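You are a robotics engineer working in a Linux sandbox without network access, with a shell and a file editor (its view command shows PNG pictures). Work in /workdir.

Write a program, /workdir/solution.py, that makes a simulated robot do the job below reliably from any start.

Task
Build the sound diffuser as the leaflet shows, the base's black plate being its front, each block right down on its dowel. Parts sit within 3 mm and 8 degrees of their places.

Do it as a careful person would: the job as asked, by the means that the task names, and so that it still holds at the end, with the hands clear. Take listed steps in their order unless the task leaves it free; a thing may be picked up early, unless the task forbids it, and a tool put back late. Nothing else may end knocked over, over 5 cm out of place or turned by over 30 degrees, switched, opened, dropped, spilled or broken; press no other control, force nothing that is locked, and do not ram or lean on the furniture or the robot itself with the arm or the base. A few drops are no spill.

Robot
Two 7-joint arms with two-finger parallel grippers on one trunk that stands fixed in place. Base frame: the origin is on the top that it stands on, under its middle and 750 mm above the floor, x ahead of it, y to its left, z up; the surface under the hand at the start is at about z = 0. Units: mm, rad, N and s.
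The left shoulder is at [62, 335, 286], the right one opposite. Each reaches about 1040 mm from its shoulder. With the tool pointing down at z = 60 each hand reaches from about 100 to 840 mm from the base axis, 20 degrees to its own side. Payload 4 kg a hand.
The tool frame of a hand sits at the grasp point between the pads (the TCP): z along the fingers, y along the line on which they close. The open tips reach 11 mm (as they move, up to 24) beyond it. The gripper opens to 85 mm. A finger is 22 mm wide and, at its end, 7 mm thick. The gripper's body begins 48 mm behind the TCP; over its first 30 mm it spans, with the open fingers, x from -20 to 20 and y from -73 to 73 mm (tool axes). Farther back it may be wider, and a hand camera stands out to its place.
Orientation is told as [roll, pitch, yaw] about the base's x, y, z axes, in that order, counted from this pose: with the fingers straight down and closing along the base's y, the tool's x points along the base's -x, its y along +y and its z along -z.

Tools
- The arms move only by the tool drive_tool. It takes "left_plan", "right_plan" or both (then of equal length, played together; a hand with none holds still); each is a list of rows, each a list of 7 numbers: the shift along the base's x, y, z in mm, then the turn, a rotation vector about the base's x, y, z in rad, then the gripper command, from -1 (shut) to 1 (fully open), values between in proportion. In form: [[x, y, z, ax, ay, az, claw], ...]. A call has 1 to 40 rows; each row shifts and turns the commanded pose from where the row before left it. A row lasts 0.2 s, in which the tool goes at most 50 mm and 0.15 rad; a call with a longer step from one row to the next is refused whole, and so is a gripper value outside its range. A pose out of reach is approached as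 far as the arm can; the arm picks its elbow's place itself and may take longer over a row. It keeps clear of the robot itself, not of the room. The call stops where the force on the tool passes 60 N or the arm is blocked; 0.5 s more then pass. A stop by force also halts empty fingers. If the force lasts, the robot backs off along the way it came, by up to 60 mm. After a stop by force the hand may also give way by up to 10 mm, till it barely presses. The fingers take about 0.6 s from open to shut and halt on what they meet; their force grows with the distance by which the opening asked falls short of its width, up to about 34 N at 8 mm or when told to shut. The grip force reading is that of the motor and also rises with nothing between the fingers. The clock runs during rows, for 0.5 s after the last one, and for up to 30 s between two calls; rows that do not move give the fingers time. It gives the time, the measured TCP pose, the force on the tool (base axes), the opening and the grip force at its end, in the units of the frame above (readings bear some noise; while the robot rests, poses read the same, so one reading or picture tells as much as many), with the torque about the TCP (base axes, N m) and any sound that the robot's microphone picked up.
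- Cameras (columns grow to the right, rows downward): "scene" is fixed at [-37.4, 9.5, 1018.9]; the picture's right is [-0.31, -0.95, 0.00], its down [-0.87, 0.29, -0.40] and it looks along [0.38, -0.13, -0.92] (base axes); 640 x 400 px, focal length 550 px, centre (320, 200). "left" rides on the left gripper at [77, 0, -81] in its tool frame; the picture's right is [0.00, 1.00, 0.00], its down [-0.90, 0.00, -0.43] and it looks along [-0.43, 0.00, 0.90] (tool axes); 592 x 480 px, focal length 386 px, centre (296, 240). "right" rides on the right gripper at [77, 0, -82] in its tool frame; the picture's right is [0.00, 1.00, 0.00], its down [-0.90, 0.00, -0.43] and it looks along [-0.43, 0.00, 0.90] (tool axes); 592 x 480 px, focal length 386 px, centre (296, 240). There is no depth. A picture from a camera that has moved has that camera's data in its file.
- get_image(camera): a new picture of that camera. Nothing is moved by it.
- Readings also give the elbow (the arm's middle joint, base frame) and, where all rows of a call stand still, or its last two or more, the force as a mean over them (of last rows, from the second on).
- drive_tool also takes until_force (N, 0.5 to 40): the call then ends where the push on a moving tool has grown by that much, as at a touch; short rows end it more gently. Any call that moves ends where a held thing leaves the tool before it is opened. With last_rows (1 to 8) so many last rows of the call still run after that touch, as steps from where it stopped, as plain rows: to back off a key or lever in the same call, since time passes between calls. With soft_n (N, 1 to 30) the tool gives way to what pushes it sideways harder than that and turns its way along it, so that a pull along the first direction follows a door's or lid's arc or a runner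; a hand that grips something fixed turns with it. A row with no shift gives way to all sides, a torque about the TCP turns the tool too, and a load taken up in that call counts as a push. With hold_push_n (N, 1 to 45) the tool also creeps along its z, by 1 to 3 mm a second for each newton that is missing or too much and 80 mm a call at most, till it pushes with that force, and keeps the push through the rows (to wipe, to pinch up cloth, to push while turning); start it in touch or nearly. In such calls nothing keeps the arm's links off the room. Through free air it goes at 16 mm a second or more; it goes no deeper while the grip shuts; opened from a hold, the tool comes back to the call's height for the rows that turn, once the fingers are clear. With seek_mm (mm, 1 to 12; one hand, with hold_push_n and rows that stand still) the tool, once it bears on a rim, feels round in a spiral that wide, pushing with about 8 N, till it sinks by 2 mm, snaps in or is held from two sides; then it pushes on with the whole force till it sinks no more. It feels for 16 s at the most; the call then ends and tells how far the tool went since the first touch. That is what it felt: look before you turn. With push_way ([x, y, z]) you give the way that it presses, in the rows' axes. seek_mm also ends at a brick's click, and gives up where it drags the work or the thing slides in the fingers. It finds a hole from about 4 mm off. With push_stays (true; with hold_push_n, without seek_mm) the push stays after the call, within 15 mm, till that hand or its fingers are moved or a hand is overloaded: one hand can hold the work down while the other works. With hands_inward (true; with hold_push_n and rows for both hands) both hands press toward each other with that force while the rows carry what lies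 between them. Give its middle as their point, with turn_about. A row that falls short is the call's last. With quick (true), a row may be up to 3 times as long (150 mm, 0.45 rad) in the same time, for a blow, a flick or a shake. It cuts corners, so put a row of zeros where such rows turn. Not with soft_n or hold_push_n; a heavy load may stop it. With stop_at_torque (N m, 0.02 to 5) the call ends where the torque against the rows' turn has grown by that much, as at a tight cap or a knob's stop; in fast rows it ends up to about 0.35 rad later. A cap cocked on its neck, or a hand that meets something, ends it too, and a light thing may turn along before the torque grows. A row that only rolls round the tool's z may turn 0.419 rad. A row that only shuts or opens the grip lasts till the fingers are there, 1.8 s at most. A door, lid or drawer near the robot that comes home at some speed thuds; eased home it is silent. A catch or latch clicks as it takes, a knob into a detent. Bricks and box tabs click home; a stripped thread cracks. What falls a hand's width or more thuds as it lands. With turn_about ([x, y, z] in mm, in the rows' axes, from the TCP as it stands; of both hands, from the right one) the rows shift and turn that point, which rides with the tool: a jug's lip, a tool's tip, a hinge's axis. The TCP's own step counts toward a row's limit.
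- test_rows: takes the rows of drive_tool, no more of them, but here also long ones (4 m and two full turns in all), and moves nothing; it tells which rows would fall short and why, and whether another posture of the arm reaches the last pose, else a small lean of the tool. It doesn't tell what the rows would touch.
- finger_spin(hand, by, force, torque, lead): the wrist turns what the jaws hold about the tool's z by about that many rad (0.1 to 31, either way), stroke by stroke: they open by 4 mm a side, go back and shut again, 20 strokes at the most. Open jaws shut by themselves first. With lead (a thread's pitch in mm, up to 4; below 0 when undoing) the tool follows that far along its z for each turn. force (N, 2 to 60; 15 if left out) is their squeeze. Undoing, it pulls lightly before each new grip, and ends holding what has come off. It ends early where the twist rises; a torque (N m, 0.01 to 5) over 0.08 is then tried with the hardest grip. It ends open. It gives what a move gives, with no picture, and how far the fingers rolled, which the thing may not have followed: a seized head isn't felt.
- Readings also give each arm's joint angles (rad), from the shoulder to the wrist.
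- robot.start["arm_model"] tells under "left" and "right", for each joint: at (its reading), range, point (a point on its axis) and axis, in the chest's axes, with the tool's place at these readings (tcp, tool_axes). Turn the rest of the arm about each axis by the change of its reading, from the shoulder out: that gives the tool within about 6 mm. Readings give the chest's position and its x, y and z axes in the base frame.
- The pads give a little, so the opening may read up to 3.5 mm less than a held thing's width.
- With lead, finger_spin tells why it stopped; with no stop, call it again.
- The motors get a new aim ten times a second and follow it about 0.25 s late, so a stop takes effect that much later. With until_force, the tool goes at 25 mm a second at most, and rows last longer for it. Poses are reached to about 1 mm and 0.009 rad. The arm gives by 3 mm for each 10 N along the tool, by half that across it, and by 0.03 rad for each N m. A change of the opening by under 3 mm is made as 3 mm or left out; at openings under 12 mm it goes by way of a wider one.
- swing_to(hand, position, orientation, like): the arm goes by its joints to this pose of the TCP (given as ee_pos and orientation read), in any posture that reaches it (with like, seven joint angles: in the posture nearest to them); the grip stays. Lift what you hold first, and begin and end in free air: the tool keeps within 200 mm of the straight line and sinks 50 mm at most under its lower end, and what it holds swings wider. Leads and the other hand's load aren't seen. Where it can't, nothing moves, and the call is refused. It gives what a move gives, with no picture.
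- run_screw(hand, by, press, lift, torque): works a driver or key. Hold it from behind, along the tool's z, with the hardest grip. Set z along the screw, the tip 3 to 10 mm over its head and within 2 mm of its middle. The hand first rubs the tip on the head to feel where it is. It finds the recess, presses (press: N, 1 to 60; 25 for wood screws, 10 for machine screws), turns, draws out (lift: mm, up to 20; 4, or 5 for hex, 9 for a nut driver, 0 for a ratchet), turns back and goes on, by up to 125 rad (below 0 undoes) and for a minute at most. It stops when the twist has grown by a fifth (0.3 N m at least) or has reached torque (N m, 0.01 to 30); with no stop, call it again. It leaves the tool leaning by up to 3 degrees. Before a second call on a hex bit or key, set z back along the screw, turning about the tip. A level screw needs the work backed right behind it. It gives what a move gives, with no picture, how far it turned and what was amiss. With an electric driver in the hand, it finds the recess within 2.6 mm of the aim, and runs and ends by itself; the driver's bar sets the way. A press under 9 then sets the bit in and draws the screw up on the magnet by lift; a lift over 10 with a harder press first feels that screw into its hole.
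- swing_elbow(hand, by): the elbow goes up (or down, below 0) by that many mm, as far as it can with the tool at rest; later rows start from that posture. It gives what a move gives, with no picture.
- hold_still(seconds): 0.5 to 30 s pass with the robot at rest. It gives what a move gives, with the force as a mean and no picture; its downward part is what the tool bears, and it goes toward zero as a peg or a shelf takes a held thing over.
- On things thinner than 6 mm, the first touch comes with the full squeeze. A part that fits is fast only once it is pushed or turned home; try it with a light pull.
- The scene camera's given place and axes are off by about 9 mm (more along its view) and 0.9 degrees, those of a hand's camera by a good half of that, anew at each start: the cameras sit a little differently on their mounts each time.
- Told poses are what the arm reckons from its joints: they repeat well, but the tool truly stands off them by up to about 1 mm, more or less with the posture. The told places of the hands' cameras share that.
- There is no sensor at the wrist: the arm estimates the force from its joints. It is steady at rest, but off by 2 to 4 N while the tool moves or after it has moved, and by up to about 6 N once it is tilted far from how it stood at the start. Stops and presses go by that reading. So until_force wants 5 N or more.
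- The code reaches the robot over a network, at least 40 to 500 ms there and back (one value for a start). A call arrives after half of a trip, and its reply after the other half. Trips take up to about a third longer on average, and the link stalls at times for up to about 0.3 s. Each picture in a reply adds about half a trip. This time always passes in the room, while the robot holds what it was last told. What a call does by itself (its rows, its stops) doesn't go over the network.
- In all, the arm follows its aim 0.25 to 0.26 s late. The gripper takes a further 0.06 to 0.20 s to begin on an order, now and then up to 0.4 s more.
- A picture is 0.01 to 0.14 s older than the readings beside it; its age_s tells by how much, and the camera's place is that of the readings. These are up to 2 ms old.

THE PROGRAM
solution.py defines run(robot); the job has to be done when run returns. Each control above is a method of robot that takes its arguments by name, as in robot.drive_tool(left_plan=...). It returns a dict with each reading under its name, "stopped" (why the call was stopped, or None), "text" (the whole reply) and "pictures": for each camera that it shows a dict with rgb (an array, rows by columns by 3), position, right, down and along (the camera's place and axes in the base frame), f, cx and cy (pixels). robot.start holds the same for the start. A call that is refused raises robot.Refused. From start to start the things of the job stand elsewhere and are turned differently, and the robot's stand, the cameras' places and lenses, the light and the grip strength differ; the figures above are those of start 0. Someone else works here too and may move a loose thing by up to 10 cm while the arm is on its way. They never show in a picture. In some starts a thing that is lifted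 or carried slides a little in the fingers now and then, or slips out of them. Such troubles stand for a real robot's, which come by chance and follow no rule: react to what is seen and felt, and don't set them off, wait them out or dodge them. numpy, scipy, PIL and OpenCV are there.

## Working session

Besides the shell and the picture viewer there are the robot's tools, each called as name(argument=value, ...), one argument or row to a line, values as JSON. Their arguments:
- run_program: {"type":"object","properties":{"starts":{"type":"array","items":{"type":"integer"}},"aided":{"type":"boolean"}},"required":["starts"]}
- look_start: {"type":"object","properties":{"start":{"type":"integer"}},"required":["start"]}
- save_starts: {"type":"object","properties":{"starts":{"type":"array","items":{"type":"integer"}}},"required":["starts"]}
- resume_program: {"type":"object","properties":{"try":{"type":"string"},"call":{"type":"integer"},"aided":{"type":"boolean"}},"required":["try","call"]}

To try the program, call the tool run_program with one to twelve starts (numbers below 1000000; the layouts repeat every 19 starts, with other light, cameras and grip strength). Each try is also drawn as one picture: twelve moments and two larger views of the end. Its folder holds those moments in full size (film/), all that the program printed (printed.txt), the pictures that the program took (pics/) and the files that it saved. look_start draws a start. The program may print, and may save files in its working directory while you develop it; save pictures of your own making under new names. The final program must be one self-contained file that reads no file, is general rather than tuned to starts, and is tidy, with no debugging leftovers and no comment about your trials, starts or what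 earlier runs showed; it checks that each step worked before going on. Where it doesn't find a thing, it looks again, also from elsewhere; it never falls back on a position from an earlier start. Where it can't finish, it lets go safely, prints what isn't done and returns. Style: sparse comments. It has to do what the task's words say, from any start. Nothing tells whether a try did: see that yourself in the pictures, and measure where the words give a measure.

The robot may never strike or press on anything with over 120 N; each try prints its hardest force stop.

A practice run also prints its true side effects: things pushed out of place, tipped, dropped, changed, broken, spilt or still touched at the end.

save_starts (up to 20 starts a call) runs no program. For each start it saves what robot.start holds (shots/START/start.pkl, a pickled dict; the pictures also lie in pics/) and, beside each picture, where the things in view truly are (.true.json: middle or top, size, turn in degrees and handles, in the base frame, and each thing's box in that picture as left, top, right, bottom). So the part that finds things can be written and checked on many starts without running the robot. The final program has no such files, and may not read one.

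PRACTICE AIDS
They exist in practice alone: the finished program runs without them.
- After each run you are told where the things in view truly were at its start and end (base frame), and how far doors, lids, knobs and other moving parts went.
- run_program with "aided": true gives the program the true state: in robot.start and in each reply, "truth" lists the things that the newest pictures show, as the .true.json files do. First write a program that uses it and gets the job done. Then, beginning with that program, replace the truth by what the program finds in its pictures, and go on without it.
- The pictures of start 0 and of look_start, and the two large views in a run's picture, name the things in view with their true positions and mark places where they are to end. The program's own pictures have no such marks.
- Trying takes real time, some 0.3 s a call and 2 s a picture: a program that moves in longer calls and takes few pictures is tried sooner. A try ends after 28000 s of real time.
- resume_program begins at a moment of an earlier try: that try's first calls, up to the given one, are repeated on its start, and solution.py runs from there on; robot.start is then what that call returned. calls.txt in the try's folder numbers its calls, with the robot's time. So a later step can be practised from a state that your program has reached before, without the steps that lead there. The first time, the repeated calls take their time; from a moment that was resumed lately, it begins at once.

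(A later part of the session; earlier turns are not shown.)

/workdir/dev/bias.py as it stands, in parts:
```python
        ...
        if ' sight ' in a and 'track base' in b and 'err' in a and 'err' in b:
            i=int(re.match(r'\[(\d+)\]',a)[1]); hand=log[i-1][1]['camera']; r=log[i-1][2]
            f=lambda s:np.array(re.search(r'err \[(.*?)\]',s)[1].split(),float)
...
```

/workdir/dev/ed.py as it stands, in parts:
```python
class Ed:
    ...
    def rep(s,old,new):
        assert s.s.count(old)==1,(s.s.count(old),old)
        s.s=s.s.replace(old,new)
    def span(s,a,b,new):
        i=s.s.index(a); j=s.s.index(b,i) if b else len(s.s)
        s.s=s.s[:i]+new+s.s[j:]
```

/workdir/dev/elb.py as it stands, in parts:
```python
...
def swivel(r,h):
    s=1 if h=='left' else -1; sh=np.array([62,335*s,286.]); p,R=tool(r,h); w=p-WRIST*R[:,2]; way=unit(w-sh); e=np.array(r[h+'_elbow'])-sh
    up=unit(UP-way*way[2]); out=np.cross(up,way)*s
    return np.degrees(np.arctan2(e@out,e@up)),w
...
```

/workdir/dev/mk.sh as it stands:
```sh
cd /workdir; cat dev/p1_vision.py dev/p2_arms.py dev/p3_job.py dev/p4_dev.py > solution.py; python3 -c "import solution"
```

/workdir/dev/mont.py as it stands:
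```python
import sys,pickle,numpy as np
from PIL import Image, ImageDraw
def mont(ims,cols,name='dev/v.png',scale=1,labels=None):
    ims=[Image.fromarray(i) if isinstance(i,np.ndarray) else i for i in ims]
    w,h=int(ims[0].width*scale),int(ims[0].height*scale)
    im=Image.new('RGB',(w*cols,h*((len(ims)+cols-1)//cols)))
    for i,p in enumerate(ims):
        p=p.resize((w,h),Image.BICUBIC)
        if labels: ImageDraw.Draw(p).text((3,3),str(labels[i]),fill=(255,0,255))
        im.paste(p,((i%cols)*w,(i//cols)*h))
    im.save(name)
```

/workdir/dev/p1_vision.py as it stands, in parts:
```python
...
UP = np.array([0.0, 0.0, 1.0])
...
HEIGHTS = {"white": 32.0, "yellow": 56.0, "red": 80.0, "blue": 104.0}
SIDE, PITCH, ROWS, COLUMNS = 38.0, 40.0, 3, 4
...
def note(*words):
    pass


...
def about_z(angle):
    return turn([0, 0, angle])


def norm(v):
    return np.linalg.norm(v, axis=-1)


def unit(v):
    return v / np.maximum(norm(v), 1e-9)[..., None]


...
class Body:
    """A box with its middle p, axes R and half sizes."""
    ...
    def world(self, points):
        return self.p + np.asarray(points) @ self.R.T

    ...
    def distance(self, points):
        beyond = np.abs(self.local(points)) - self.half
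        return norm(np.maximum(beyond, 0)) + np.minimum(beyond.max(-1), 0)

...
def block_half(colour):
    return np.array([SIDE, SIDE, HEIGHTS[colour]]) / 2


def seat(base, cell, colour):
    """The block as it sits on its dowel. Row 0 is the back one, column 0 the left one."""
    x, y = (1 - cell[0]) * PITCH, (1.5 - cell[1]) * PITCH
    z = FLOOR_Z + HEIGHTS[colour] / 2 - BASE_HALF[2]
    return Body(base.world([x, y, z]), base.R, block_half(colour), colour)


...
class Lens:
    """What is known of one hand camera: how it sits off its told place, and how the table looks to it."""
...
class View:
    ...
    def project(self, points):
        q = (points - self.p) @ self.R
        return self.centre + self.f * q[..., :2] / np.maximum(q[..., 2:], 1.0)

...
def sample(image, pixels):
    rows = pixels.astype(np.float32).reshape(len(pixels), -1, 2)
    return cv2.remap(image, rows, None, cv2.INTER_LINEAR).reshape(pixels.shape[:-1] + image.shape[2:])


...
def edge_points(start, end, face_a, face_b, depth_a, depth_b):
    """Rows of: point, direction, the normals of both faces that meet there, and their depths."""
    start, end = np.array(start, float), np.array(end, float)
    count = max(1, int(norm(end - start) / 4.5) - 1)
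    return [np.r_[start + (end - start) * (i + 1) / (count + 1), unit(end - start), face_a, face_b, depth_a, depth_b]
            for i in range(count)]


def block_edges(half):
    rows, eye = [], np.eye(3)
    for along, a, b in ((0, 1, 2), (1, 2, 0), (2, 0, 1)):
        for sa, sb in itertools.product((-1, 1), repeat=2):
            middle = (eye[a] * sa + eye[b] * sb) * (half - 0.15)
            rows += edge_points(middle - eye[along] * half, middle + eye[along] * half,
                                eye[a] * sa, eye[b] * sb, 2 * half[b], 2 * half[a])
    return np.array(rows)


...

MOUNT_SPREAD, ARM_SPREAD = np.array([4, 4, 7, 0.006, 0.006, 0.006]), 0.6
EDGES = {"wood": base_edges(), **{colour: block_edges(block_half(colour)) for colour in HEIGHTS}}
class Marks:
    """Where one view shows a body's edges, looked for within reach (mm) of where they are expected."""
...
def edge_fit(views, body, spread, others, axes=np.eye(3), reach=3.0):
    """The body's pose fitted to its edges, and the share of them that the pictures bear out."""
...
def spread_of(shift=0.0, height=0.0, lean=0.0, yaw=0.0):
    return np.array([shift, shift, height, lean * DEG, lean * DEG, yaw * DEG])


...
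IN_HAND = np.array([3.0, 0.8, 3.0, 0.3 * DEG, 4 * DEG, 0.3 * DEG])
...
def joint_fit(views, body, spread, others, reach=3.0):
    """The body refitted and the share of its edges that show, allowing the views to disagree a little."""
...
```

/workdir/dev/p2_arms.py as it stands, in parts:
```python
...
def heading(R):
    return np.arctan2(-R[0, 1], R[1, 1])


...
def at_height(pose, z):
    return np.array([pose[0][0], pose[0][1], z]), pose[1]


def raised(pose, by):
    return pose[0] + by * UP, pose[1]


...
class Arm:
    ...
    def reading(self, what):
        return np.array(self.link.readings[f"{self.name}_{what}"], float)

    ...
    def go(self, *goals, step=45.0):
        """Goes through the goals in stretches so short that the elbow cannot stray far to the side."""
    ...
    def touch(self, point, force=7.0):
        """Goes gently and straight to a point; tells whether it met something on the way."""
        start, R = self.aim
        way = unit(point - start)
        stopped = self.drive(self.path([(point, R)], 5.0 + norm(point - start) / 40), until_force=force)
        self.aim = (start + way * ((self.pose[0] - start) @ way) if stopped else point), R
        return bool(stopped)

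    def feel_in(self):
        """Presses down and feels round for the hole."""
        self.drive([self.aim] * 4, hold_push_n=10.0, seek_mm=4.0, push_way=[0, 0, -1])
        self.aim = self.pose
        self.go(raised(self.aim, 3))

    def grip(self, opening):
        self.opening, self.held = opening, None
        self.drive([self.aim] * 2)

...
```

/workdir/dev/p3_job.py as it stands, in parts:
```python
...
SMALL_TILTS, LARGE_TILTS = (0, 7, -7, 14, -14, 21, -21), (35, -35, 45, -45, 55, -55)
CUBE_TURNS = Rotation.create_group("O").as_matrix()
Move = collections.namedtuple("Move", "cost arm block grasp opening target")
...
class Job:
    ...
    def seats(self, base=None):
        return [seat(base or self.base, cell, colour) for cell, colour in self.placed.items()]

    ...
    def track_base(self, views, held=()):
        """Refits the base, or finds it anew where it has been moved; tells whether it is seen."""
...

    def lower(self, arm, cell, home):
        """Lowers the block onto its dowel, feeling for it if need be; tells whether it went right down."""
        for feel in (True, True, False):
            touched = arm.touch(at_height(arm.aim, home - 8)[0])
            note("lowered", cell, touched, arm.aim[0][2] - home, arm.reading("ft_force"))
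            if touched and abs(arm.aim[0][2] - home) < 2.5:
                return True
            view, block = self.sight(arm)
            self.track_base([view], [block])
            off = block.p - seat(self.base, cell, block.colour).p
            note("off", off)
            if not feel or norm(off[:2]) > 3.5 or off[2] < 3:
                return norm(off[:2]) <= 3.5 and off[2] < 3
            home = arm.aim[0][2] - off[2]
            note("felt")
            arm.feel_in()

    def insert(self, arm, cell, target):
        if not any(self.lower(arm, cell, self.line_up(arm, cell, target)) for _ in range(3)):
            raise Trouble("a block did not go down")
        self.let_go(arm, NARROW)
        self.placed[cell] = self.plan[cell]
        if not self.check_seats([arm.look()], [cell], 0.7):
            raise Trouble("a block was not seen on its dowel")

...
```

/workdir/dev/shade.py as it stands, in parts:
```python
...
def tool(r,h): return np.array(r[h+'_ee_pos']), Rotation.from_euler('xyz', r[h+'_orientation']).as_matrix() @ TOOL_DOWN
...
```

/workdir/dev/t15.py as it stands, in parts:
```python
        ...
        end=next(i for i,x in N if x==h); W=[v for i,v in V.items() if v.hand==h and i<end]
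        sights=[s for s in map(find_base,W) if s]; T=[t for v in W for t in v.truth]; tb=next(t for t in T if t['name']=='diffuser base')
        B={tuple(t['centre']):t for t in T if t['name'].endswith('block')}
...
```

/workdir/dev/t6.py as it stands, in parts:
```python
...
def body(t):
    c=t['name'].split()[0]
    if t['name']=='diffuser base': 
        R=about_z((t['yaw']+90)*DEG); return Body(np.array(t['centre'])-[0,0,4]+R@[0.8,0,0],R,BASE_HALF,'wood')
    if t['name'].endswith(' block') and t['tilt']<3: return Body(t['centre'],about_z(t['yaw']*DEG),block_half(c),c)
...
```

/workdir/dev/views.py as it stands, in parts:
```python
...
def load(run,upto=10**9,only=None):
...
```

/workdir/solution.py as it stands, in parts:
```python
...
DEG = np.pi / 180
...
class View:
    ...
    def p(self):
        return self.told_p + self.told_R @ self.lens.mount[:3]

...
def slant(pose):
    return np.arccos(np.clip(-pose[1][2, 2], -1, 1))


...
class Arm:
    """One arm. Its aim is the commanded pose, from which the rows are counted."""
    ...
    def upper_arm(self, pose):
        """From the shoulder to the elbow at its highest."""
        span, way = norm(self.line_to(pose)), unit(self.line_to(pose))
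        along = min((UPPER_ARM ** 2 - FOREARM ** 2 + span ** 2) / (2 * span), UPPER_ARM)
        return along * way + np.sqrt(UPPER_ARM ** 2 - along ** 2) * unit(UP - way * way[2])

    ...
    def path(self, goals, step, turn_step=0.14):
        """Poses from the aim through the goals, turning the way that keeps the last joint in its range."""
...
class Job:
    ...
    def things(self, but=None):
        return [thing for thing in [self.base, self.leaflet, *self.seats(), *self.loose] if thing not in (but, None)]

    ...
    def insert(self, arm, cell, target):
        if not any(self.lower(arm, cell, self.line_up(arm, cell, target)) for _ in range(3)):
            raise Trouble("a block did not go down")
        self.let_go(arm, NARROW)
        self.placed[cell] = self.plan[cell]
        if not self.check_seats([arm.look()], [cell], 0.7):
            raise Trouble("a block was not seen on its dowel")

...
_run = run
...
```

```bash
cd /workdir; python - <<'E'
s=open('dev/bias.py').read()
s=s.replace("r=log[i-1][2]","r=next(log[j][2] for j in range(i-1,0,-1) if hand+'_orientation' in log[j][2])")
open('dev/bias.py','w').write(s)
E
python dev/bias.py 027 028 026 025
```

```text
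027_start104 left 4 [-0.    0.05  0.15  0.08 -0.08] [0.51 0.16 0.39]
027_start104 right 18 [ 0.49  0.12 -0.3  -0.38 -0.08] [0.48 0.35 0.57]
027_start116 left 3 [-0.04 -0.03  0.2   0.03 -0.17] [0.31 0.28 0.42]
027_start116 right 20 [0.21 0.32 0.12 0.24 0.12] [0.3  0.38 0.38]
027_start127 left 4 [ 0.77 -0.01  0.43  0.62  0.2 ] [0.2  0.45 0.36]
027_start127 right 26 [ 1.37 -0.32 -0.49 -0.65 -0.16] [1.   0.42 0.97]
027_start132 left 18 [ 0.07  0.38  0.01 -0.13 -0.14] [0.65 0.46 0.53]
027_start132 right 13 [-0.13  0.78 -0.18 -0.14  0.05] [0.58 0.42 0.58]
027_start136 left 8 [-0.06 -0.15  0.31  0.16 -0.15] [0.33 0.29 0.33]
027_start136 right 16 [ 0.46  0.05  0.05  0.04 -0.01] [0.38 0.27 0.4 ]
027_start142 left 8 [ 0.01 -0.39  0.03 -0.06 -0.09] [0.3  0.33 0.43]
027_start142 right 14 [ 0.39  0.07 -0.04 -0.07 -0.03] [0.41 0.33 0.5 ]
027_start165 left 14 [ 0.9  -0.35 -0.07 -0.04  0.03] [0.29 0.47 0.3 ]
027_start165 right 8 [ 0.53 -0.48  0.4   0.23 -0.18] [0.5  0.21 0.7 ]
027_start18 left 19 [ 0.57  0.38 -0.45 -0.68 -0.23] [0.49 0.36 0.73]
027_start18 right 8 [ 0.44  0.16 -0.01 -0.05 -0.04] [0.55 0.22 0.71]
028_start101 left 14 [ 0.5  -0.22  0.16  0.21  0.05] [0.24 0.41 0.63]
028_start101 right 11 [ 0.46 -0.27 -0.22 -0.36 -0.15] [1.02 0.68 0.73]
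028_start103 left 7 [ 0.59 -0.04 -0.13 -0.31 -0.19] [0.24 0.33 0.29]
028_start103 right 30 [ 0.79  0.06 -0.61 -0.76 -0.15] [0.48 0.56 0.67]
028_start130 left 4 [ 0.03 -0.07  0.3   0.1  -0.2 ] [0.2  0.36 0.23]
028_start130 right 25 [ 0.6   0.26  0.1   0.02 -0.07] [0.49 0.39 0.45]
028_start133 left 15 [ 0.2   0.36  0.01 -0.13 -0.14] [0.58 0.8  0.41]
028_start133 right 20 [ 0.68  0.52 -0.32 -0.42 -0.1 ] [0.59 0.31 0.69]
028_start139 left 15 [ 0.65 -0.03 -0.27 -0.45 -0.19] [0.56 0.27 0.46]
028_start139 right 10 [ 0.04  0.27  0.37  0.32 -0.05] [0.5  0.3  0.37]
028_start145 left 3 [-0.34 -0.15  0.3   0.33  0.03] [0.35 0.16 0.22]
028_start145 right 18 [0.64 0.53 0.23 0.24 0.01] [0.52 0.52 0.54]
028_start154 left 3 [ 0.3   0.1   0.23  0.13 -0.1 ] [0.3  0.29 0.25]
028_start154 right 21 [ 0.63 -0.07  0.1   0.09 -0.  ] [0.44 0.38 0.42]
028_start162 left 16 [ 0.69 -0.17 -0.01 -0.13 -0.12] [0.33 0.45 0.27]
028_start162 right 10 [ 0.59 -0.35  0.31  0.22 -0.09] [0.58 0.23 0.47]
028_start177 left 21 [ 0.73 -0.05 -0.6  -0.82 -0.22] [0.48 0.33 0.81]
028_start177 right 10 [ 0.39  0.3  -0.14 -0.15 -0.01] [1.03 0.66 0.84]
028_start188 left 12 [-0.51 -0.03  0.53  0.42 -0.11] [0.37 0.38 0.37]
028_start188 right 20 [ 1.35  0.63 -0.36 -0.44 -0.08] [0.68 0.43 0.42]
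white 119 [ 0.08  0.02  0.26  0.13 -0.13] [0.51 0.49 0.5  0.5  0.2 ]
yellow 132 [ 0.39  0.08  0.16  0.07 -0.09] [0.59 0.54 0.5  0.53 0.22]
red 117 [ 0.82  0.13 -0.43 -0.5  -0.07] [0.47 0.47 0.58 0.63 0.17]
blue 118 [ 0.86  0.18 -0.39 -0.43 -0.04] [0.79 0.56 0.68 0.69 0.09]
```

```bash
cd /workdir; nproc; cat dev/views.py | head -40; cp solution.py dev/sol028.py; cat > dev/capture.py <<'E'
import sys,pickle,copy,glob,numpy as np
from multiprocessing import Pool
sys.path.insert(0,'dev')
def one(d):
    import importlib, sol028 as S
    S=importlib.reload(S)
    st,log=pickle.load(open(d+'/log.pkl','rb'))
    class Done(BaseException): pass
    class R:
        start=st; Refused=KeyError; i=0
        def __getattr__(s,name):
            def f(**k):
                if R.i>=len(log) or log[R.i][0]!=name: raise Done()
                R.i+=1; return log[R.i-1][2]
            return f
    out=[]
    sight=S.Job.sight
    pack=lambda b:(b.p.copy(),b.R.copy(),b.half.copy(),b.colour)
    def s2(job,arm):
        guess=pack(arm.held); things=[pack(t) for t in job.things()]
        view,block=sight(job,arm)
        r=log[R.i-1][2]
        out.append(dict(i=R.i,hand=arm.name,pic=r['pictures'][arm.name],truth=r['truth'],mount=arm.lens.mount.copy(),table=arm.lens.table,tool=view.tool,width=arm.width,held=guess,things=things,block=pack(block)))
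        return view,block
    S.Job.sight=s2
    try: S._run(R())
    except Done: pass
    pickle.dump(out,open('dev/cap_'+d[5:]+'.pkl','wb'))
    return d,R.i,len(log),len(out)
if __name__=='__main__':
    with Pool(4) as p:
        for r in p.imap(one,sorted(glob.glob('runs/028*')+glob.glob('runs/027*'))): print(r)
E
time OMP_NUM_THREADS=1 python dev/capture.py
```

```text
2
import sys,pickle; sys.path.insert(0,'.'); sys.path.insert(0,'dev')
from solution import *
from mont import mont
def load(run,upto=10**9,only=None):
    st,L=pickle.load(open(f'runs/{run}/log.pkl','rb')); R=dict(st); lens={'left':Lens(),'right':Lens()}; V={}
    for i,(n,k,r) in enumerate(L[:upto]):
        R.update(r)
        if n!='get_image': continue
        h=k['camera']
        if only is not None and i not in only and lens[h].table is not None: continue
        v=View(r['pictures'][h],lens[h],(np.array(R[h+'_ee_pos']),Rotation.from_euler('xyz',R[h+'_orientation']).as_matrix()@TOOL_DOWN),R[h+'_gripper_width'])
        v.rgb,v.hand,v.truth,v.age,v.joints=r['pictures'][h]['rgb'],h,r.get('truth'),r['pictures'][h].get('age_s'),R[h+'_joint angles']; V[i]=v
    return V,lens
def draw(v,bodies,s=2):
    im=cv2.resize(v.rgb,None,fx=s,fy=s,interpolation=cv2.INTER_CUBIC)
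    for b,c in bodies:
        for q in (v.project(b.world(EDGES[b.colour][:,:3]))+0.5)*s-0.5: cv2.circle(im,tuple(int(round(x)) for x in q),1,c,-1)
    return im
('runs/027_start104', 14, 385, 0)
('runs/027_start116', 6, 380, 0)
('runs/027_start127', 6, 404, 0)
('runs/027_start132', 6, 389, 0)
('runs/027_start136', 6, 365, 0)
('runs/027_start142', 6, 526, 0)
('runs/027_start165', 6, 406, 0)
('runs/027_start18', 6, 470, 0)
('runs/028_start101', 478, 478, 25)
('runs/028_start103', 516, 516, 37)
('runs/028_start130', 449, 449, 29)
('runs/028_start133', 511, 511, 36)
('runs/028_start139', 445, 445, 25)
('runs/028_start145', 431, 431, 21)
('runs/028_start154', 492, 492, 24)
('runs/028_start162', 746, 746, 30)
('runs/028_start177', 663, 663, 34)
('runs/028_start188', 500, 500, 33)
real	2m45.943s
user	4m42.597s
sys	0m13.189s
```

```bash
cd /workdir; cat > dev/t16.py <<'E'
import sys,pickle,glob,numpy as np
sys.path.insert(0,'dev')
import sol028 as S
from sol028 import *
caps=[(f[8:-4],c) for f in sorted(glob.glob('dev/cap_028*')) for c in pickle.load(open(f,'rb'))]
views=[]
for d,c in caps:
    lens=Lens(); lens.mount=c['mount']; lens.table=c['table']
    v=View(c['pic'],lens,c['tool'],c['width']); v.shade=v.tone=None; views.append(v)
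look0=Marks.look
def mk(g):
    def look(self, body, direction, reach):
        pixels = self.view.project(body.world(self.points))
        along = unit(self.view.project(body.world(self.points + direction)) - pixels)
        self.normal = along[:, ::-1] * [1, -1]
        steps = np.arange(-np.ceil(reach.max()) - 2, np.ceil(reach.max()) + 2.1, 0.5)
        grid = (pixels[:, None, None] + steps[:, None, None] * self.normal[:, None, None]
                + np.linspace(-3, 3, 5)[:, None] * along[:, None, None])
        profile = sample(self.view.sharp, np.clip(grid, 0, self.view.size - 1)).mean(2)
        level=profile.mean(1,keepdims=True)**(1/g)
        profile=profile*11*level**(0.5-g)/g
        slope, steps = norm(profile[:, 3:] - profile[:, :-3]) / 1.5, (steps[3:] + steps[:-3]) / 2
        before, here, after = slope[:, :-2], slope[:, 1:-1], slope[:, 2:]
        off = steps[1:-1] / reach[:, None]
        merit = np.sqrt(here) * np.exp(-0.6 * off ** 2) * ((here >= before) & (here > after) & (np.abs(off) < 1.2))
        pick = np.arange(len(pixels)), merit.argmax(1)
        shift = 0.25 * (before - after)[pick] / np.minimum((before - 2 * here + after)[pick], -1e-6)
        self.pixels = pixels + (steps[1:-1][pick[1]] + np.clip(shift, -0.25, 0.25))[:, None] * self.normal
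        self.strength = here[pick] * (merit[pick] > 0)
    return look
def evaluate(label,per=False):
    rows=[]
    for (d,c),v in zip(caps,views):
        things=[Body(*t) for t in c['things']]; block=Body(*c['block']); base=things[0]
        block,sup,_=edge_fit([v],block,IN_HAND,things,v.tool[1])
        block,sup,_=edge_fit([v],block,IN_HAND,things,v.tool[1])
        base,sb=joint_fit([v],base,spread_of(2,.4,.05,1),[*things[2:],block])
        tb=[t for t in c['truth'] if t['name']=='diffuser base']; th=[t for t in c['truth'] if t['name']==block.colour+' block']
        if not tb or not th: continue
        th=min(th,key=lambda t:norm(block.p-t['centre']))
        eb=base.world([-0.8,0,4])-tb[0]['centre']; ea=block.p-th['centre']
        if abs(eb).max()>4 or abs(ea).max()>4: continue
        Z=about_z(heading(v.tool[1]))
        bottom=block.world([0,0,-block.half[2]])-block.p+UP*block.half[2]
        rows.append((d+c['hand'][0],block.colour,*((ea-eb)@Z),(bottom@Z)[0],sup,sb))
    print(label)
    for col in HEIGHTS:
        m=np.array([x[2:] for x in rows if x[1]==col]); print('  ',col,len(m),m.mean(0),m.std(0)[:4])
    if per:
        for k in sorted({x[0] for x in rows}):
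            m=np.array([x[2:] for x in rows if x[0]==k]); print('    ',k,len(m),m.mean(0)[:4])
    return rows
if __name__=='__main__':
    evaluate('orig')
    for g in (1.0,1.5,2.2):
        for (d,c),v in zip(caps,views): v.sharp=cv2.GaussianBlur((c['pic']['rgb'].astype(np.float32)+12)**g,(0,0),0.7)
        Marks.look=mk(g); evaluate(g)
E
time python dev/t16.py
```

```text
orig
   white 69 [0.11 0.01 0.29 0.26 0.98 0.98] [0.49 0.45 0.52 1.92]
   yellow 84 [0.42 0.14 0.12 0.11 0.98 0.99] [0.56 0.6  0.57 0.27]
   red 66 [ 0.82  0.16 -0.53 -0.06  0.98  1.  ] [0.44 0.44 0.53 0.32]
   blue 75 [ 0.97  0.22 -0.38 -0.1   0.97  0.98] [0.69 0.56 0.64 8.54]
1.0
   white 69 [0.13 0.01 0.25 0.25 0.98 0.98] [0.5  0.44 0.52 1.92]
   yellow 84 [0.3  0.12 0.19 0.04 0.99 0.99] [0.5  0.59 0.57 0.27]
   red 66 [ 0.65  0.19 -0.25 -0.07  0.98  1.  ] [0.42 0.45 0.49 0.31]
   blue 75 [ 0.76  0.21 -0.19 -0.13  0.98  0.98] [0.61 0.55 0.61 8.54]
1.5
   white 69 [0.15 0.02 0.23 0.25 0.98 0.98] [0.49 0.43 0.51 1.92]
   yellow 84 [0.22 0.12 0.29 0.02 0.99 0.99] [0.49 0.59 0.53 0.26]
   red 66 [ 0.55  0.2  -0.1  -0.08  0.98  1.  ] [0.42 0.46 0.47 0.3 ]
   blue 75 [ 0.64  0.21 -0.09 -0.15  0.98  0.98] [0.57 0.55 0.58 8.54]
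2.2
   white 69 [0.17 0.01 0.19 0.24 0.98 0.97] [0.51 0.45 0.52 1.92]
   yellow 84 [ 0.13  0.11  0.38 -0.02  0.99  0.99] [0.48 0.59 0.5  0.25]
   red 66 [ 0.44  0.21  0.09 -0.08  0.98  1.  ] [0.43 0.48 0.46 0.3 ]
   blue 75 [ 0.5   0.21  0.05 -0.17  0.98  0.98] [0.54 0.55 0.56 8.54]
real	1m9.677s
user	1m5.342s
sys	0m4.339s
```

```bash
cd /workdir; cat > dev/t17.py <<'E'
from t16 import *
import t16
P=[4.4]
def look(self, body, direction, reach):
        pixels = self.view.project(body.world(self.points))
        along = unit(self.view.project(body.world(self.points + direction)) - pixels)
        self.normal = along[:, ::-1] * [1, -1]
        steps = np.arange(-np.ceil(reach.max()) - 2, np.ceil(reach.max()) + 2.1, 0.5)
        grid = (pixels[:, None, None] + steps[:, None, None] * self.normal[:, None, None]
                + np.linspace(-3, 3, 5)[:, None] * along[:, None, None])
        profile = sample(self.view.sharp, np.clip(grid, 0, self.view.size - 1)).mean(2)
        if reach.max()<3.5:
            level=profile.mean(1,keepdims=True)
            profile=level*(profile/level)**P[0]/P[0]
        slope, steps = norm(profile[:, 3:] - profile[:, :-3]) / 1.5, (steps[3:] + steps[:-3]) / 2
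        before, here, after = slope[:, :-2], slope[:, 1:-1], slope[:, 2:]
        off = steps[1:-1] / reach[:, None]
        merit = np.sqrt(here) * np.exp(-0.6 * off ** 2) * ((here >= before) & (here > after) & (np.abs(off) < 1.2))
        pick = np.arange(len(pixels)), merit.argmax(1)
        shift = 0.25 * (before - after)[pick] / np.minimum((before - 2 * here + after)[pick], -1e-6)
        self.pixels = pixels + (steps[1:-1][pick[1]] + np.clip(shift, -0.25, 0.25))[:, None] * self.normal
        self.strength = here[pick] * (merit[pick] > 0)
Marks.look=look
def edges(half,inset):
    rows, eye = [], np.eye(3)
    for along, a, b in ((0, 1, 2), (1, 2, 0), (2, 0, 1)):
        for sa, sb in itertools.product((-1, 1), repeat=2):
            middle = (eye[a] * sa + eye[b] * sb) * (half - inset)
            rows += edge_points(middle - eye[along] * half, middle + eye[along] * half,
                                eye[a] * sa, eye[b] * sb, 2 * half[b], 2 * half[a])
    return np.array(rows)
if __name__=='__main__':
  for p,inset in ((4.4,0.15),(4.4,0.25),(6,0.15)):
    P[0]=p
    for c in HEIGHTS: S.EDGES[c]=edges(block_half(c),inset)
    evaluate((p,inset),per=(p,inset)==(4.4,0.15))
E
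cd /workdir && time PYTHONPATH=dev python dev/t17.py
```

```text
Traceback (most recent call last):
  File "/workdir/dev/t17.py", line 1, in <module>
    from t16 import *
  File "/workdir/dev/t16.py", line 3, in <module>
    import sol028 as S
  File "/workdir/dev/sol028.py", line 7, in <module>
    import cv2
ModuleNotFoundError: No module named 'cv2'

real	0m0.219s
user	0m0.282s
sys	0m0.017s
```

```bash
cd /workdir && time python dev/t17.py
```

```text
(4.4, 0.15)
   white 69 [0.21 0.02 0.16 0.25 0.98 0.97] [0.52 0.43 0.51 1.92]
   yellow 84 [ 0.08  0.08  0.38 -0.04  0.99  0.98] [0.49 0.59 0.47 0.25]
   red 66 [ 0.26  0.24  0.34 -0.08  0.99  1.  ] [0.45 0.5  0.46 0.3 ]
   blue 75 [ 0.31  0.2   0.25 -0.18  0.98  0.98] [0.52 0.55 0.59 8.54]
     028_start101l 14 [ 0.23 -0.28  0.7   0.01]
     028_start101r 11 [ 0.27 -0.13  0.01  0.06]
     028_start103l 7 [ 0.63 -0.13 -0.04 -0.04]
     028_start103r 30 [ 0.18  0.19 -0.08 -0.29]
     028_start130l 4 [ 0.1  -0.09  0.33 -0.05]
     028_start130r 25 [ 0.28  0.3   0.49 -0.08]
     028_start133l 15 [-0.21  0.28  0.56 -0.  ]
     028_start133r 21 [ 0.06  0.48 -0.1  -0.1 ]
     028_start139l 15 [ 0.29 -0.1   0.3  -0.04]
     028_start139r 10 [-0.16  0.31  0.53  0.07]
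     028_start145l 3 [-0.29 -0.26  0.4  -0.03]
     028_start145r 18 [0.42 0.61 0.52 0.  ]
     028_start154l 3 [ 0.22  0.05  0.26 -0.06]
     028_start154r 21 [ 0.26  0.01  0.5  -0.04]
     028_start162l 19 [ 0.38 -0.11  0.47 -0.02]
     028_start162r 11 [ 0.37 -0.27  0.44 -0.01]
     028_start177l 24 [ 0.3  -0.12  0.06  0.65]
     028_start177r 10 [ 0.01  0.31  0.09 -0.04]
     028_start188l 13 [-0.54 -0.17  0.61 -0.1 ]
     028_start188r 20 [ 0.63  0.61  0.07 -0.26]
(4.4, 0.25)
   white 69 [-0.2   0.01  0.72  0.24  0.98  0.97] [0.53 0.44 0.51 1.92]
   yellow 84 [-0.33  0.07  0.92 -0.03  0.99  0.98] [0.48 0.59 0.46 0.24]
   red 66 [-0.14  0.23  0.88 -0.03  0.99  1.  ] [0.46 0.5  0.46 0.3 ]
   blue 75 [-0.07  0.19  0.79 -0.13  0.98  0.98] [0.52 0.55 0.6  8.54]
(6, 0.15)
   white 69 [0.28 0.02 0.12 0.24 0.98 0.93] [0.55 0.44 0.53 1.92]
   yellow 84 [-0.03  0.04  0.46 -0.1   0.98  0.96] [0.5  0.6  0.48 0.24]
   red 66 [ 0.07  0.26  0.59 -0.09  0.98  0.99] [0.49 0.54 0.48 0.31]
   blue 75 [ 0.09  0.18  0.47 -0.19  0.98  0.98] [0.53 0.57 0.6  8.54]
real	0m55.352s
user	0m50.857s
sys	0m4.520s
```

```bash
cd /workdir/dev; python - <<'E'
from ed import Ed
with Ed('p1_vision.py') as e:
    e.rep("""        slope, steps = norm(profile[:, 3:]""","""        if reach.max() < 3.5:  # Blur leaves an edge in its place only in linear light.
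            level = profile.mean(1, keepdims=True)
            profile = level * (profile / level) ** (2 * GAMMA) / (2 * GAMMA)
        slope, steps = norm(profile[:, 3:]""")
    e.rep("(half - 0.15)","(half - 0.18)")
    e.rep("MOUNT_SPREAD, ARM_SPREAD = np.array([4, 4, 7, 0.006, 0.006, 0.006]), 0.6","MOUNT_SPREAD, ARM_SPREAD, GAMMA = np.array([4, 4, 7, 0.006, 0.006, 0.006]), 0.6, 2.2")
with Ed('p2_arms.py') as e:
    e.span("    def feel_in(self):","    def grip(self, opening):","")
with Ed('p3_job.py') as e:
    e.span("    def lower(self, arm, cell, home):","    def insert(self",'''    def lower(self, arm, cell, home):
        """Lowers the block, trying a little aside where it lands too high; tells whether it went right down."""
        doubt = norm(NUDGES)
        for _ in range(8):
            touched = arm.touch(at_height(arm.aim, home - 8)[0])
            note("lowered", cell, touched, arm.aim[0][2] - home, arm.reading("ft_force"))
            if touched and abs(arm.aim[0][2] - home) < 2.5:
                return True
            view, block = self.sight(arm)
            self.track_base([view], [block])
            off = block.p - seat(self.base, cell, block.colour).p
            note("off", off)
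            if norm(off[:2]) > 4 or off[2] < 3:
                return norm(off[:2]) <= 4 and off[2] < 3
            home, steps = arm.aim[0][2] - off[2], NUDGES - off * [1, 1, 0]
            away = [unit((block.p - other.p) * [1, 1, 0]) for other in self.seats()
                    if abs(other.top - block.bottom) < 5 and other.distance(block.p - block.half * UP) < PITCH]
            doubt += 3 * ((steps @ np.transpose(away)).max(1) < 1.2 if away else norm(steps) < 1.4)
            p, R = raised(arm.aim, 4)
            note("nudge", NUDGES[doubt.argmin()], len(away))
            arm.go((p, R), (p + steps[doubt.argmin()], R))
        return False

''')
    e.rep("""CUBE_TURNS = ""","""NUDGES = np.mgrid[-3:3.1:0.25, -3:3.1:0.25, 0:1].reshape(3, -1).T
CUBE_TURNS = """)
E
cat ed.py; cat elb.py; cd ..; grep -v -e closer -e candidate -e hole -e 'track base' runs/028_start162/notes.txt | awk -F'[][]' '$2>500 && $2<575' | cut -c1-230; python dev/elb.py 028_start162 right 515 552
```

```text
class Ed:
    def __init__(s,n): s.n='/workdir/dev/'+n; s.s=open(s.n).read()
    def __enter__(s): return s
    def __exit__(s,t,*a):
        if t is None: open(s.n,'w').write(s.s)
    def rep(s,old,new):
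        assert s.s.count(old)==1,(s.s.count(old),old)
        s.s=s.s.replace(old,new)
    def span(s,a,b,new):
        i=s.s.index(a); j=s.s.index(b,i) if b else len(s.s)
        s.s=s.s[:i]+new+s.s[j:]
import sys,pickle; sys.path.insert(0,'dev'); sys.path.insert(0,'.')
from shade import *
def swivel(r,h):
    s=1 if h=='left' else -1; sh=np.array([62,335*s,286.]); p,R=tool(r,h); w=p-WRIST*R[:,2]; way=unit(w-sh); e=np.array(r[h+'_elbow'])-sh
    up=unit(UP-way*way[2]); out=np.cross(up,way)*s
    return np.degrees(np.arctan2(e@out,e@up)),w
if __name__=='__main__':
    run,h,a,b=sys.argv[1],sys.argv[2],int(sys.argv[3]),int(sys.argv[4])
    st,L=pickle.load(open(f'runs/{run}/log.pkl','rb'))
    for i,(n,k,r) in enumerate(L):
        if a<=i<=b and (n=='drive_tool' and h+'_plan' in k or n=='swing_elbow' and k['hand']==h):
            p,R=tool(r,h); sw,w=swivel(r,h)
            print(i,n[0],len(k.get(h+'_plan',[])),'tcp',np.round(p),'hd %.0f sl %.0f'%(heading(R)/DEG,slant((p,R))/DEG),'wr',np.round(w),'elb',np.round(r[h+'_elbow']),'sw %.0f'%sw,np.array(r[h+'_joint angles']),'STOP' if r['stopped'] and 'blocked' in r['stopped'] else '')
[502] enter <blue [ 344.5 -215.6   27.2] yaw 3.7 lean 81.3 err [-0.5  0.4  0.2] 3.7 t99> 1 1
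[502] spots 0 [[ 374. -196.    0.] [ 386. -144.    0.] [242.  76.   0.] [190.  72.   0.] [366.   4.   0.] [274.  36.   0.]]
[502] spots 0 [[ 374. -196.    0.] [ 386. -144.    0.] [242.  76.   0.] [190.  72.   0.] [366.   4.   0.] [274.  36.   0.]]
[502] spots 1 [[242.  76.   0.] [190.  72.   0.]]
[503] move left <blue [ 344.5 -215.6   27.2] yaw 3.7 lean 81.3 err [-0.5  0.4  0.2] 3.7 t99> to [242.  76.  19.] cost 2.36 93.71 135.00 0.59 8.74 58.00 False
[506] confirm <blue [ 344.3 -215.5   27.4] yaw 3.6 lean 81.2 err [-0.7  0.5  0.4] 3.6 t99> [-0.23  0.1   0.2 ] 1.00
[509] confirm <blue [ 344.1 -215.4   26.7] yaw 3.6 lean 80.7 err [-0.9  0.6 -0.3] 3.6 t99> [-0.14  0.12 -0.64] 0.93
[510] gripped 38.10
[513] sight [-1.31  0.43 -0.51] [ 0.05 -0.21  0.02] 0.93 <blue [241.5  76.5  59.6] yaw 45.1 lean 89.8 err [-1.5  0.5  0.6] 42.1 t90>
[515] set down [0.   0.   1.25]
[517] spots 0 [[342.  88.   0.] [350.  28.   0.] [ 378. -180.    0.] [390. 188.   0.] [390. 240.   0.] [162.  36.   0.]]
[517] spots 0 [[342.  88.   0.] [350.  28.   0.] [ 378. -180.    0.] [390. 188.   0.] [390. 240.   0.] [162.  36.   0.]]
[517] spots 1 []
[517] spots 0 [[238.  76.   0.] [186.  72.   0.] [274.  40.   0.] [162.  28.   0.] [ 378. -180.    0.] [366.   8.   0.]]
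[521] move right <blue [242.  76.  19.] yaw 45.0 lean 90.0 err [ -1.   0. -40.] 42.0 t90> to [ 378. -180.   52.] cost 23.31 -45.00 -90.00 35.00 55.00 58.00 False
[529] confirm <blue [243.9  75.8  19.8] yaw 45.0 lean 90.0 err [-0.1 -0.2  0.8] 0.0 t90> [ 1.9  -0.22  0.77] 1.00
[532] confirm <blue [244.1  75.6  19.5] yaw 45.0 lean 89.9 err [ 0.1 -0.4  0.5] 0.0 t90> [ 0.22 -0.21 -0.3 ] 0.91
[533] gripped 38.10
[535] elbow before right [ 181.1 -381.8  686.1] 7.76 [-0.36  0.33 -0.68  2.1  -0.41  0.81  1.8 ]
[536] elbow after [ 174.1 -361.   689.9] [-0.39  0.25 -0.14] [-0.21  0.29 -0.5   2.1  -0.49  0.84  1.89]
[537] elbow before right [ 192.1 -396.   680. ] 5.42 [-0.43  0.36 -0.47  2.14 -0.68  0.9   2.18]
[538] elbow after [ 192.  -390.9  681.1] [-0.3   1.15 -0.24] [-0.39  0.36 -0.42  2.14 -0.69  0.91  2.2 ]
[539] elbow before right [ 216.  -436.7  662. ] 6.07 [-0.57  0.47 -0.38  2.16 -0.82  1.    2.45]
[540] elbow after [ 217.1 -428.   663.9] [-0.32  1.34  0.36] [-0.53  0.46 -0.33  2.16 -0.84  1.02  2.47]
[543] sight [ 0.72 -0.09  0.27] [ 0.43 -0.15  0.27] 0.98 <blue [ 377.4 -178.3   92.4] yaw 0.1 lean 0.7 err [-0.6 -0.3  0.4] 0.1 t1>
[545] set down [0.   0.   0.37]
[547] STOP drive_tool stopped in row 2 (right hand): the arm was blocked; the commanded pose is now the measured one [[377.90 -200.20 51.90]] 
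[548] STOP drive_tool stopped in row 1 (right hand): the arm was blocked (upper arm on something outside); the commanded pose is now the measured one [[379.60 -202.50 45.00]] 
[548] TROUBLE the right arm stopped: stopped in row 2 (right hand): the arm was blocked; the commanded pose is now the measured one
[548] elbow before right [ 325.  -564.1  515. ] 25.96 [-0.71  1.   -0.46  2.17 -0.89  0.62  2.85]
[549] elbow after [ 356. -492.  538.] [ 0.  -0.1  0.1] [-0.48  0.93 -0.16  2.18 -1.1   0.84  3.06]
521 d 3 tcp [ 339. -410.  304.] hd -162 sl 5 wr [ 364. -403.  613.] elb [  71. -335.  706.] sw -0 [0.02 0.02 0.26 1.85 0.04 1.34 0.56] 
522 d 3 tcp [ 326. -335.  284.] hd -143 sl 10 wr [ 368. -304.  590.] elb [  77. -332.  706.] sw -0 [0.18 0.04 0.1  1.92 0.09 1.33 0.54] 
523 d 3 tcp [ 312. -260.  264.] hd -125 sl 14 wr [ 356. -196.  564.] elb [ 103. -320.  704.] sw 1 [ 0.36  0.1  -0.07  1.93  0.14  1.33  0.49] 
524 d 3 tcp [ 299. -186.  243.] hd -106 sl 19 wr [329. -88. 536.] elb [ 144. -285.  696.] sw 4 [ 0.55  0.23 -0.22  1.88  0.21  1.34  0.43] 
525 d 4 tcp [280. -86. 216.] hd -82 sl 26 wr [261.  47. 495.] elb [ 184. -204.  668.] sw 10 [ 0.83  0.44 -0.35  1.75  0.38  1.4   0.39] 
526 d 7 tcp [253.  63. 133.] hd -45 sl 35 wr [127. 190. 387.] elb [174. -53. 581.] sw 18 [ 1.2   0.8  -0.41  1.52  0.72  1.43  0.47] 
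527 d 1 tcp [254.  64.  91.] hd -45 sl 35 wr [128. 190. 345.] elb [179. -34. 561.] sw 18 [ 1.21  0.87 -0.39  1.55  0.75  1.35  0.42] 
529 d 1 tcp [256.  63.  92.] hd -45 sl 35 wr [131. 190. 345.] elb [180. -34. 560.] sw 18 [ 1.2   0.87 -0.39  1.54  0.74  1.35  0.43] 
530 d 8 tcp [256.  63.  42.] hd -45 sl 35 wr [131. 191. 295.] elb [183. -11. 531.] sw 18 [ 1.22  0.95 -0.36  1.56  0.78  1.27  0.38] 
532 d 1 tcp [256.  63.  42.] hd -45 sl 35 wr [131. 191. 296.] elb [184. -11. 531.] sw 18 [ 1.22  0.95 -0.37  1.56  0.78  1.27  0.38] 
533 d 13 tcp [321. -78. 198.] hd -69 sl 13 wr [ 348. -139.  501.] elb [ 179. -325.  689.] sw 11 [ 0.09  0.3  -0.61  1.98 -0.06  0.86  1.31] 
534 d 3 tcp [ 342. -124.  198.] hd -76 sl 29 wr [ 379. -268.  470.] elb [ 181. -382.  686.] sw 13 [-0.36  0.33 -0.68  2.1  -0.41  0.81  1.8 ] 
535 s 0 tcp [ 342. -124.  198.] hd -76 sl 29 wr [ 379. -268.  470.] elb [ 174. -361.  690.] sw 9 [-0.21  0.29 -0.5   2.1  -0.49  0.84  1.89] 
536 d 2 tcp [ 356. -156.  198.] hd -81 sl 39 wr [ 388. -348.  439.] elb [ 192. -396.  680.] sw 11 [-0.43  0.36 -0.47  2.14 -0.68  0.9   2.18] 
537 s 0 tcp [ 356. -154.  198.] hd -81 sl 39 wr [ 388. -347.  439.] elb [ 192. -391.  681.] sw 10 [-0.39  0.36 -0.42  2.14 -0.69  0.91  2.2 ] 
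538 d 2 tcp [ 371. -186.  198.] hd -87 sl 50 wr [ 385. -423.  398.] elb [ 216. -437.  662.] sw 11 [-0.57  0.47 -0.38  2.16 -0.82  1.    2.45] 
539 s 0 tcp [ 371. -186.  199.] hd -87 sl 50 wr [ 385. -422.  398.] elb [ 217. -428.  664.] sw 9 [-0.53  0.46 -0.33  2.16 -0.84  1.02  2.47] 
540 d 2 tcp [ 377. -202.  157.] hd -89 sl 55 wr [ 382. -456.  333.] elb [ 263. -478.  623.] sw 12 [-0.61  0.64 -0.32  2.19 -0.9   0.97  2.66] 
541 d 2 tcp [ 378. -202.   75.] hd -89 sl 55 wr [ 382. -456.  251.] elb [ 324. -518.  554.] sw 15 [-0.6   0.89 -0.31  2.19 -0.98  0.8   2.88] 
543 d 1 tcp [ 379. -202.   49.] hd -89 sl 55 wr [ 381. -458.  225.] elb [ 329. -553.  520.] sw 21 [-0.67  0.99 -0.4   2.18 -0.94  0.69  2.89] 
544 d 4 tcp [ 378. -202.   35.] hd -89 sl 55 wr [ 381. -457.  211.] elb [ 327. -579.  495.] sw 26 [-0.73  1.06 -0.48  2.17 -0.87  0.6   2.85] 
545 d 1 tcp [ 378. -202.   34.] hd -89 sl 55 wr [ 381. -457.  211.] elb [ 327. -579.  495.] sw 26 [-0.73  1.06 -0.48  2.17 -0.87  0.6   2.85] 
546 d 2 tcp [ 378. -200.   52.] hd -89 sl 55 wr [ 381. -455.  228.] elb [ 316. -578.  510.] sw 27 [-0.75  1.02 -0.52  2.18 -0.84  0.6   2.78] STOP
547 d 1 tcp [ 380. -202.   45.] hd -89 sl 54 wr [ 383. -454.  227.] elb [ 325. -564.  515.] sw 24 [-0.71  1.   -0.46  2.17 -0.89  0.62  2.85] STOP
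548 s 0 tcp [ 380. -203.   45.] hd -89 sl 54 wr [ 383. -453.  227.] elb [ 356. -492.  538.] sw 9 [-0.48  0.93 -0.16  2.18 -1.1   0.84  3.06] 
549 d 2 tcp [ 380. -203.  132.] hd -89 sl 54 wr [ 384. -454.  314.] elb [ 288. -466.  613.] sw 8 [-0.52  0.68 -0.2   2.19 -0.96  0.96  2.79] 
550 d 1 tcp [ 381. -203.  175.] hd -89 sl 54 wr [ 384. -453.  358.] elb [ 251. -445.  643.] sw 7 [-0.52  0.56 -0.2   2.17 -0.92  1.05  2.67] 
552 d 2 tcp [ 380. -200.  175.] hd -89 sl 39 wr [ 381. -395.  415.] elb [ 206. -387.  676.] sw 5 [-0.34  0.38 -0.17  2.18 -0.81  0.91  2.38] 
```

```bash
cd /workdir; sh dev/mk.sh; cat > dev/t18.py <<'E'
import sys,glob,pickle; sys.path.insert(0,'dev'); sys.path.insert(0,'.')
from solution import *
from elb import swivel,tool
class L: pass
for d in sorted(glob.glob('runs/02[1-8]*')):
    try: st,log=pickle.load(open(d+'/log.pkl','rb'))
    except Exception: continue
    l=L(); l.readings=st; a=Arm(l,'right'); rows=[]
    for i,(n,k,r) in enumerate(log):
        if n=='drive_tool' and 'right_plan' in k:
            pose=tool(r,'right'); e=r['right_elbow']
            rows.append((e[1],i,(a.shoulder+a.upper_arm(pose))[1],swivel(r,'right')[0],*pose[0],slant(pose)/DEG,e[0],e[2],'blocked' in (r['stopped'] or '')))
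    rows=np.array(rows[8:]); w=rows[rows[:,0].argmin()]
    print(d[5:],np.round(w).astype(int),'min pred',rows[:,2].min().round(),'blocked',rows[:,-1].sum())
E
python dev/t18.py
```

```text
021_start13 [-378  464 -373    1  300 -358   64    7  217  673    0] min pred -397.0 blocked 0.0
021_start14 [-450  219 -276   71  229 -115  196   20  388  521    0] min pred -384.0 blocked 0.0
021_start16 [-362  676 -376   -3  296 -361   64    7  218  675    0] min pred -384.0 blocked 0.0Traceback (most recent call last):
  File "/workdir/dev/t18.py", line 13, in <module>
    rows=np.array(rows[8:]); w=rows[rows[:,0].argmin()]
                                    ~~~~^^^^^
IndexError: too many indices for array: array is 1-dimensional, but 2 were indexed
```

```bash
cd /workdir; sed -i 's/    rows=np.array(rows\[8:\]);/    if len(rows)<20: continue\n    rows=np.array(rows[8:]);/' dev/t18.py; python dev/t18.py
```

```text
021_start13 [-378  464 -373    1  300 -358   64    7  217  673    0] min pred -397.0 blocked 0.0
021_start14 [-450  219 -276   71  229 -115  196   20  388  521    0] min pred -384.0 blocked 0.0
021_start16 [-362  676 -376   -3  296 -361   64    7  218  675    0] min pred -384.0 blocked 0.0
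021_start5 [-412  195 -345   12  198 -364   67   21  242  656    0] min pred -374.0 blocked 0.0
021_start7 [-388  219 -370    3  353 -389   47    0  253  655    0] min pred -370.0 blocked 0.0
027_start104 [-420  195 -408    2  294 -361   54   14  228  661    0] min pred -408.0 blocked 0.0
027_start116 [-375  185 -350    4  312 -359   64    0  218  673    0] min pred -350.0 blocked 0.0
027_start127 [-387  207 -377    2  300 -356   53    7  230  667    0] min pred -377.0 blocked 0.0
027_start132 [-348  186 -343    1  355 -486  326    0   81  706    0] min pred -350.0 blocked 0.0
027_start136 [-354   49 -336    2  292 -202  301   20   -1  701    0] min pred -363.0 blocked 0.0
027_start142 [-404  188 -374    5  295 -359   64    7  206  673    0] min pred -408.0 blocked 0.0
027_start165 [-381  358 -324    9  322 -305  267   11   -2  699    0] min pred -373.0 blocked 0.0
027_start18 [-351   47 -337    1  290 -200  298   20    1  702    0] min pred -350.0 blocked 0.0
028_start101 [-347  430 -343    0  355 -485  325    0   82  706    0] min pred -402.0 blocked 0.0
028_start103 [-432  261 -348   15  310 -359   63    0  216  663    0] min pred -355.0 blocked 0.0
028_start130 [-392  218 -377    3  296 -361   64    8  210  674    0] min pred -377.0 blocked 0.0
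028_start133 [-401  206 -376    4  298 -360   64    8  208  673    0] min pred -376.0 blocked 0.0
028_start139 [-363  177 -352    2  320 -361   52    0  239  665    0] min pred -352.0 blocked 0.0
028_start145 [-444  219 -407    7  295 -357   53   14  217  659    0] min pred -408.0 blocked 0.0
028_start154 [-373  207 -350    4  312 -361   64    0  219  673    0] min pred -377.0 blocked 0.0
028_start162 [-579  544 -457   26  378 -202   35   55  327  495    0] min pred -457.0 blocked 2.0
028_start177 [-428  121 -361   13  398 -356  167   12  167  681    0] min pred -377.0 blocked 0.0
028_start188 [-366  292 -292   32  248  -86  215    1  234  668    0] min pred -365.0 blocked 0.0
```

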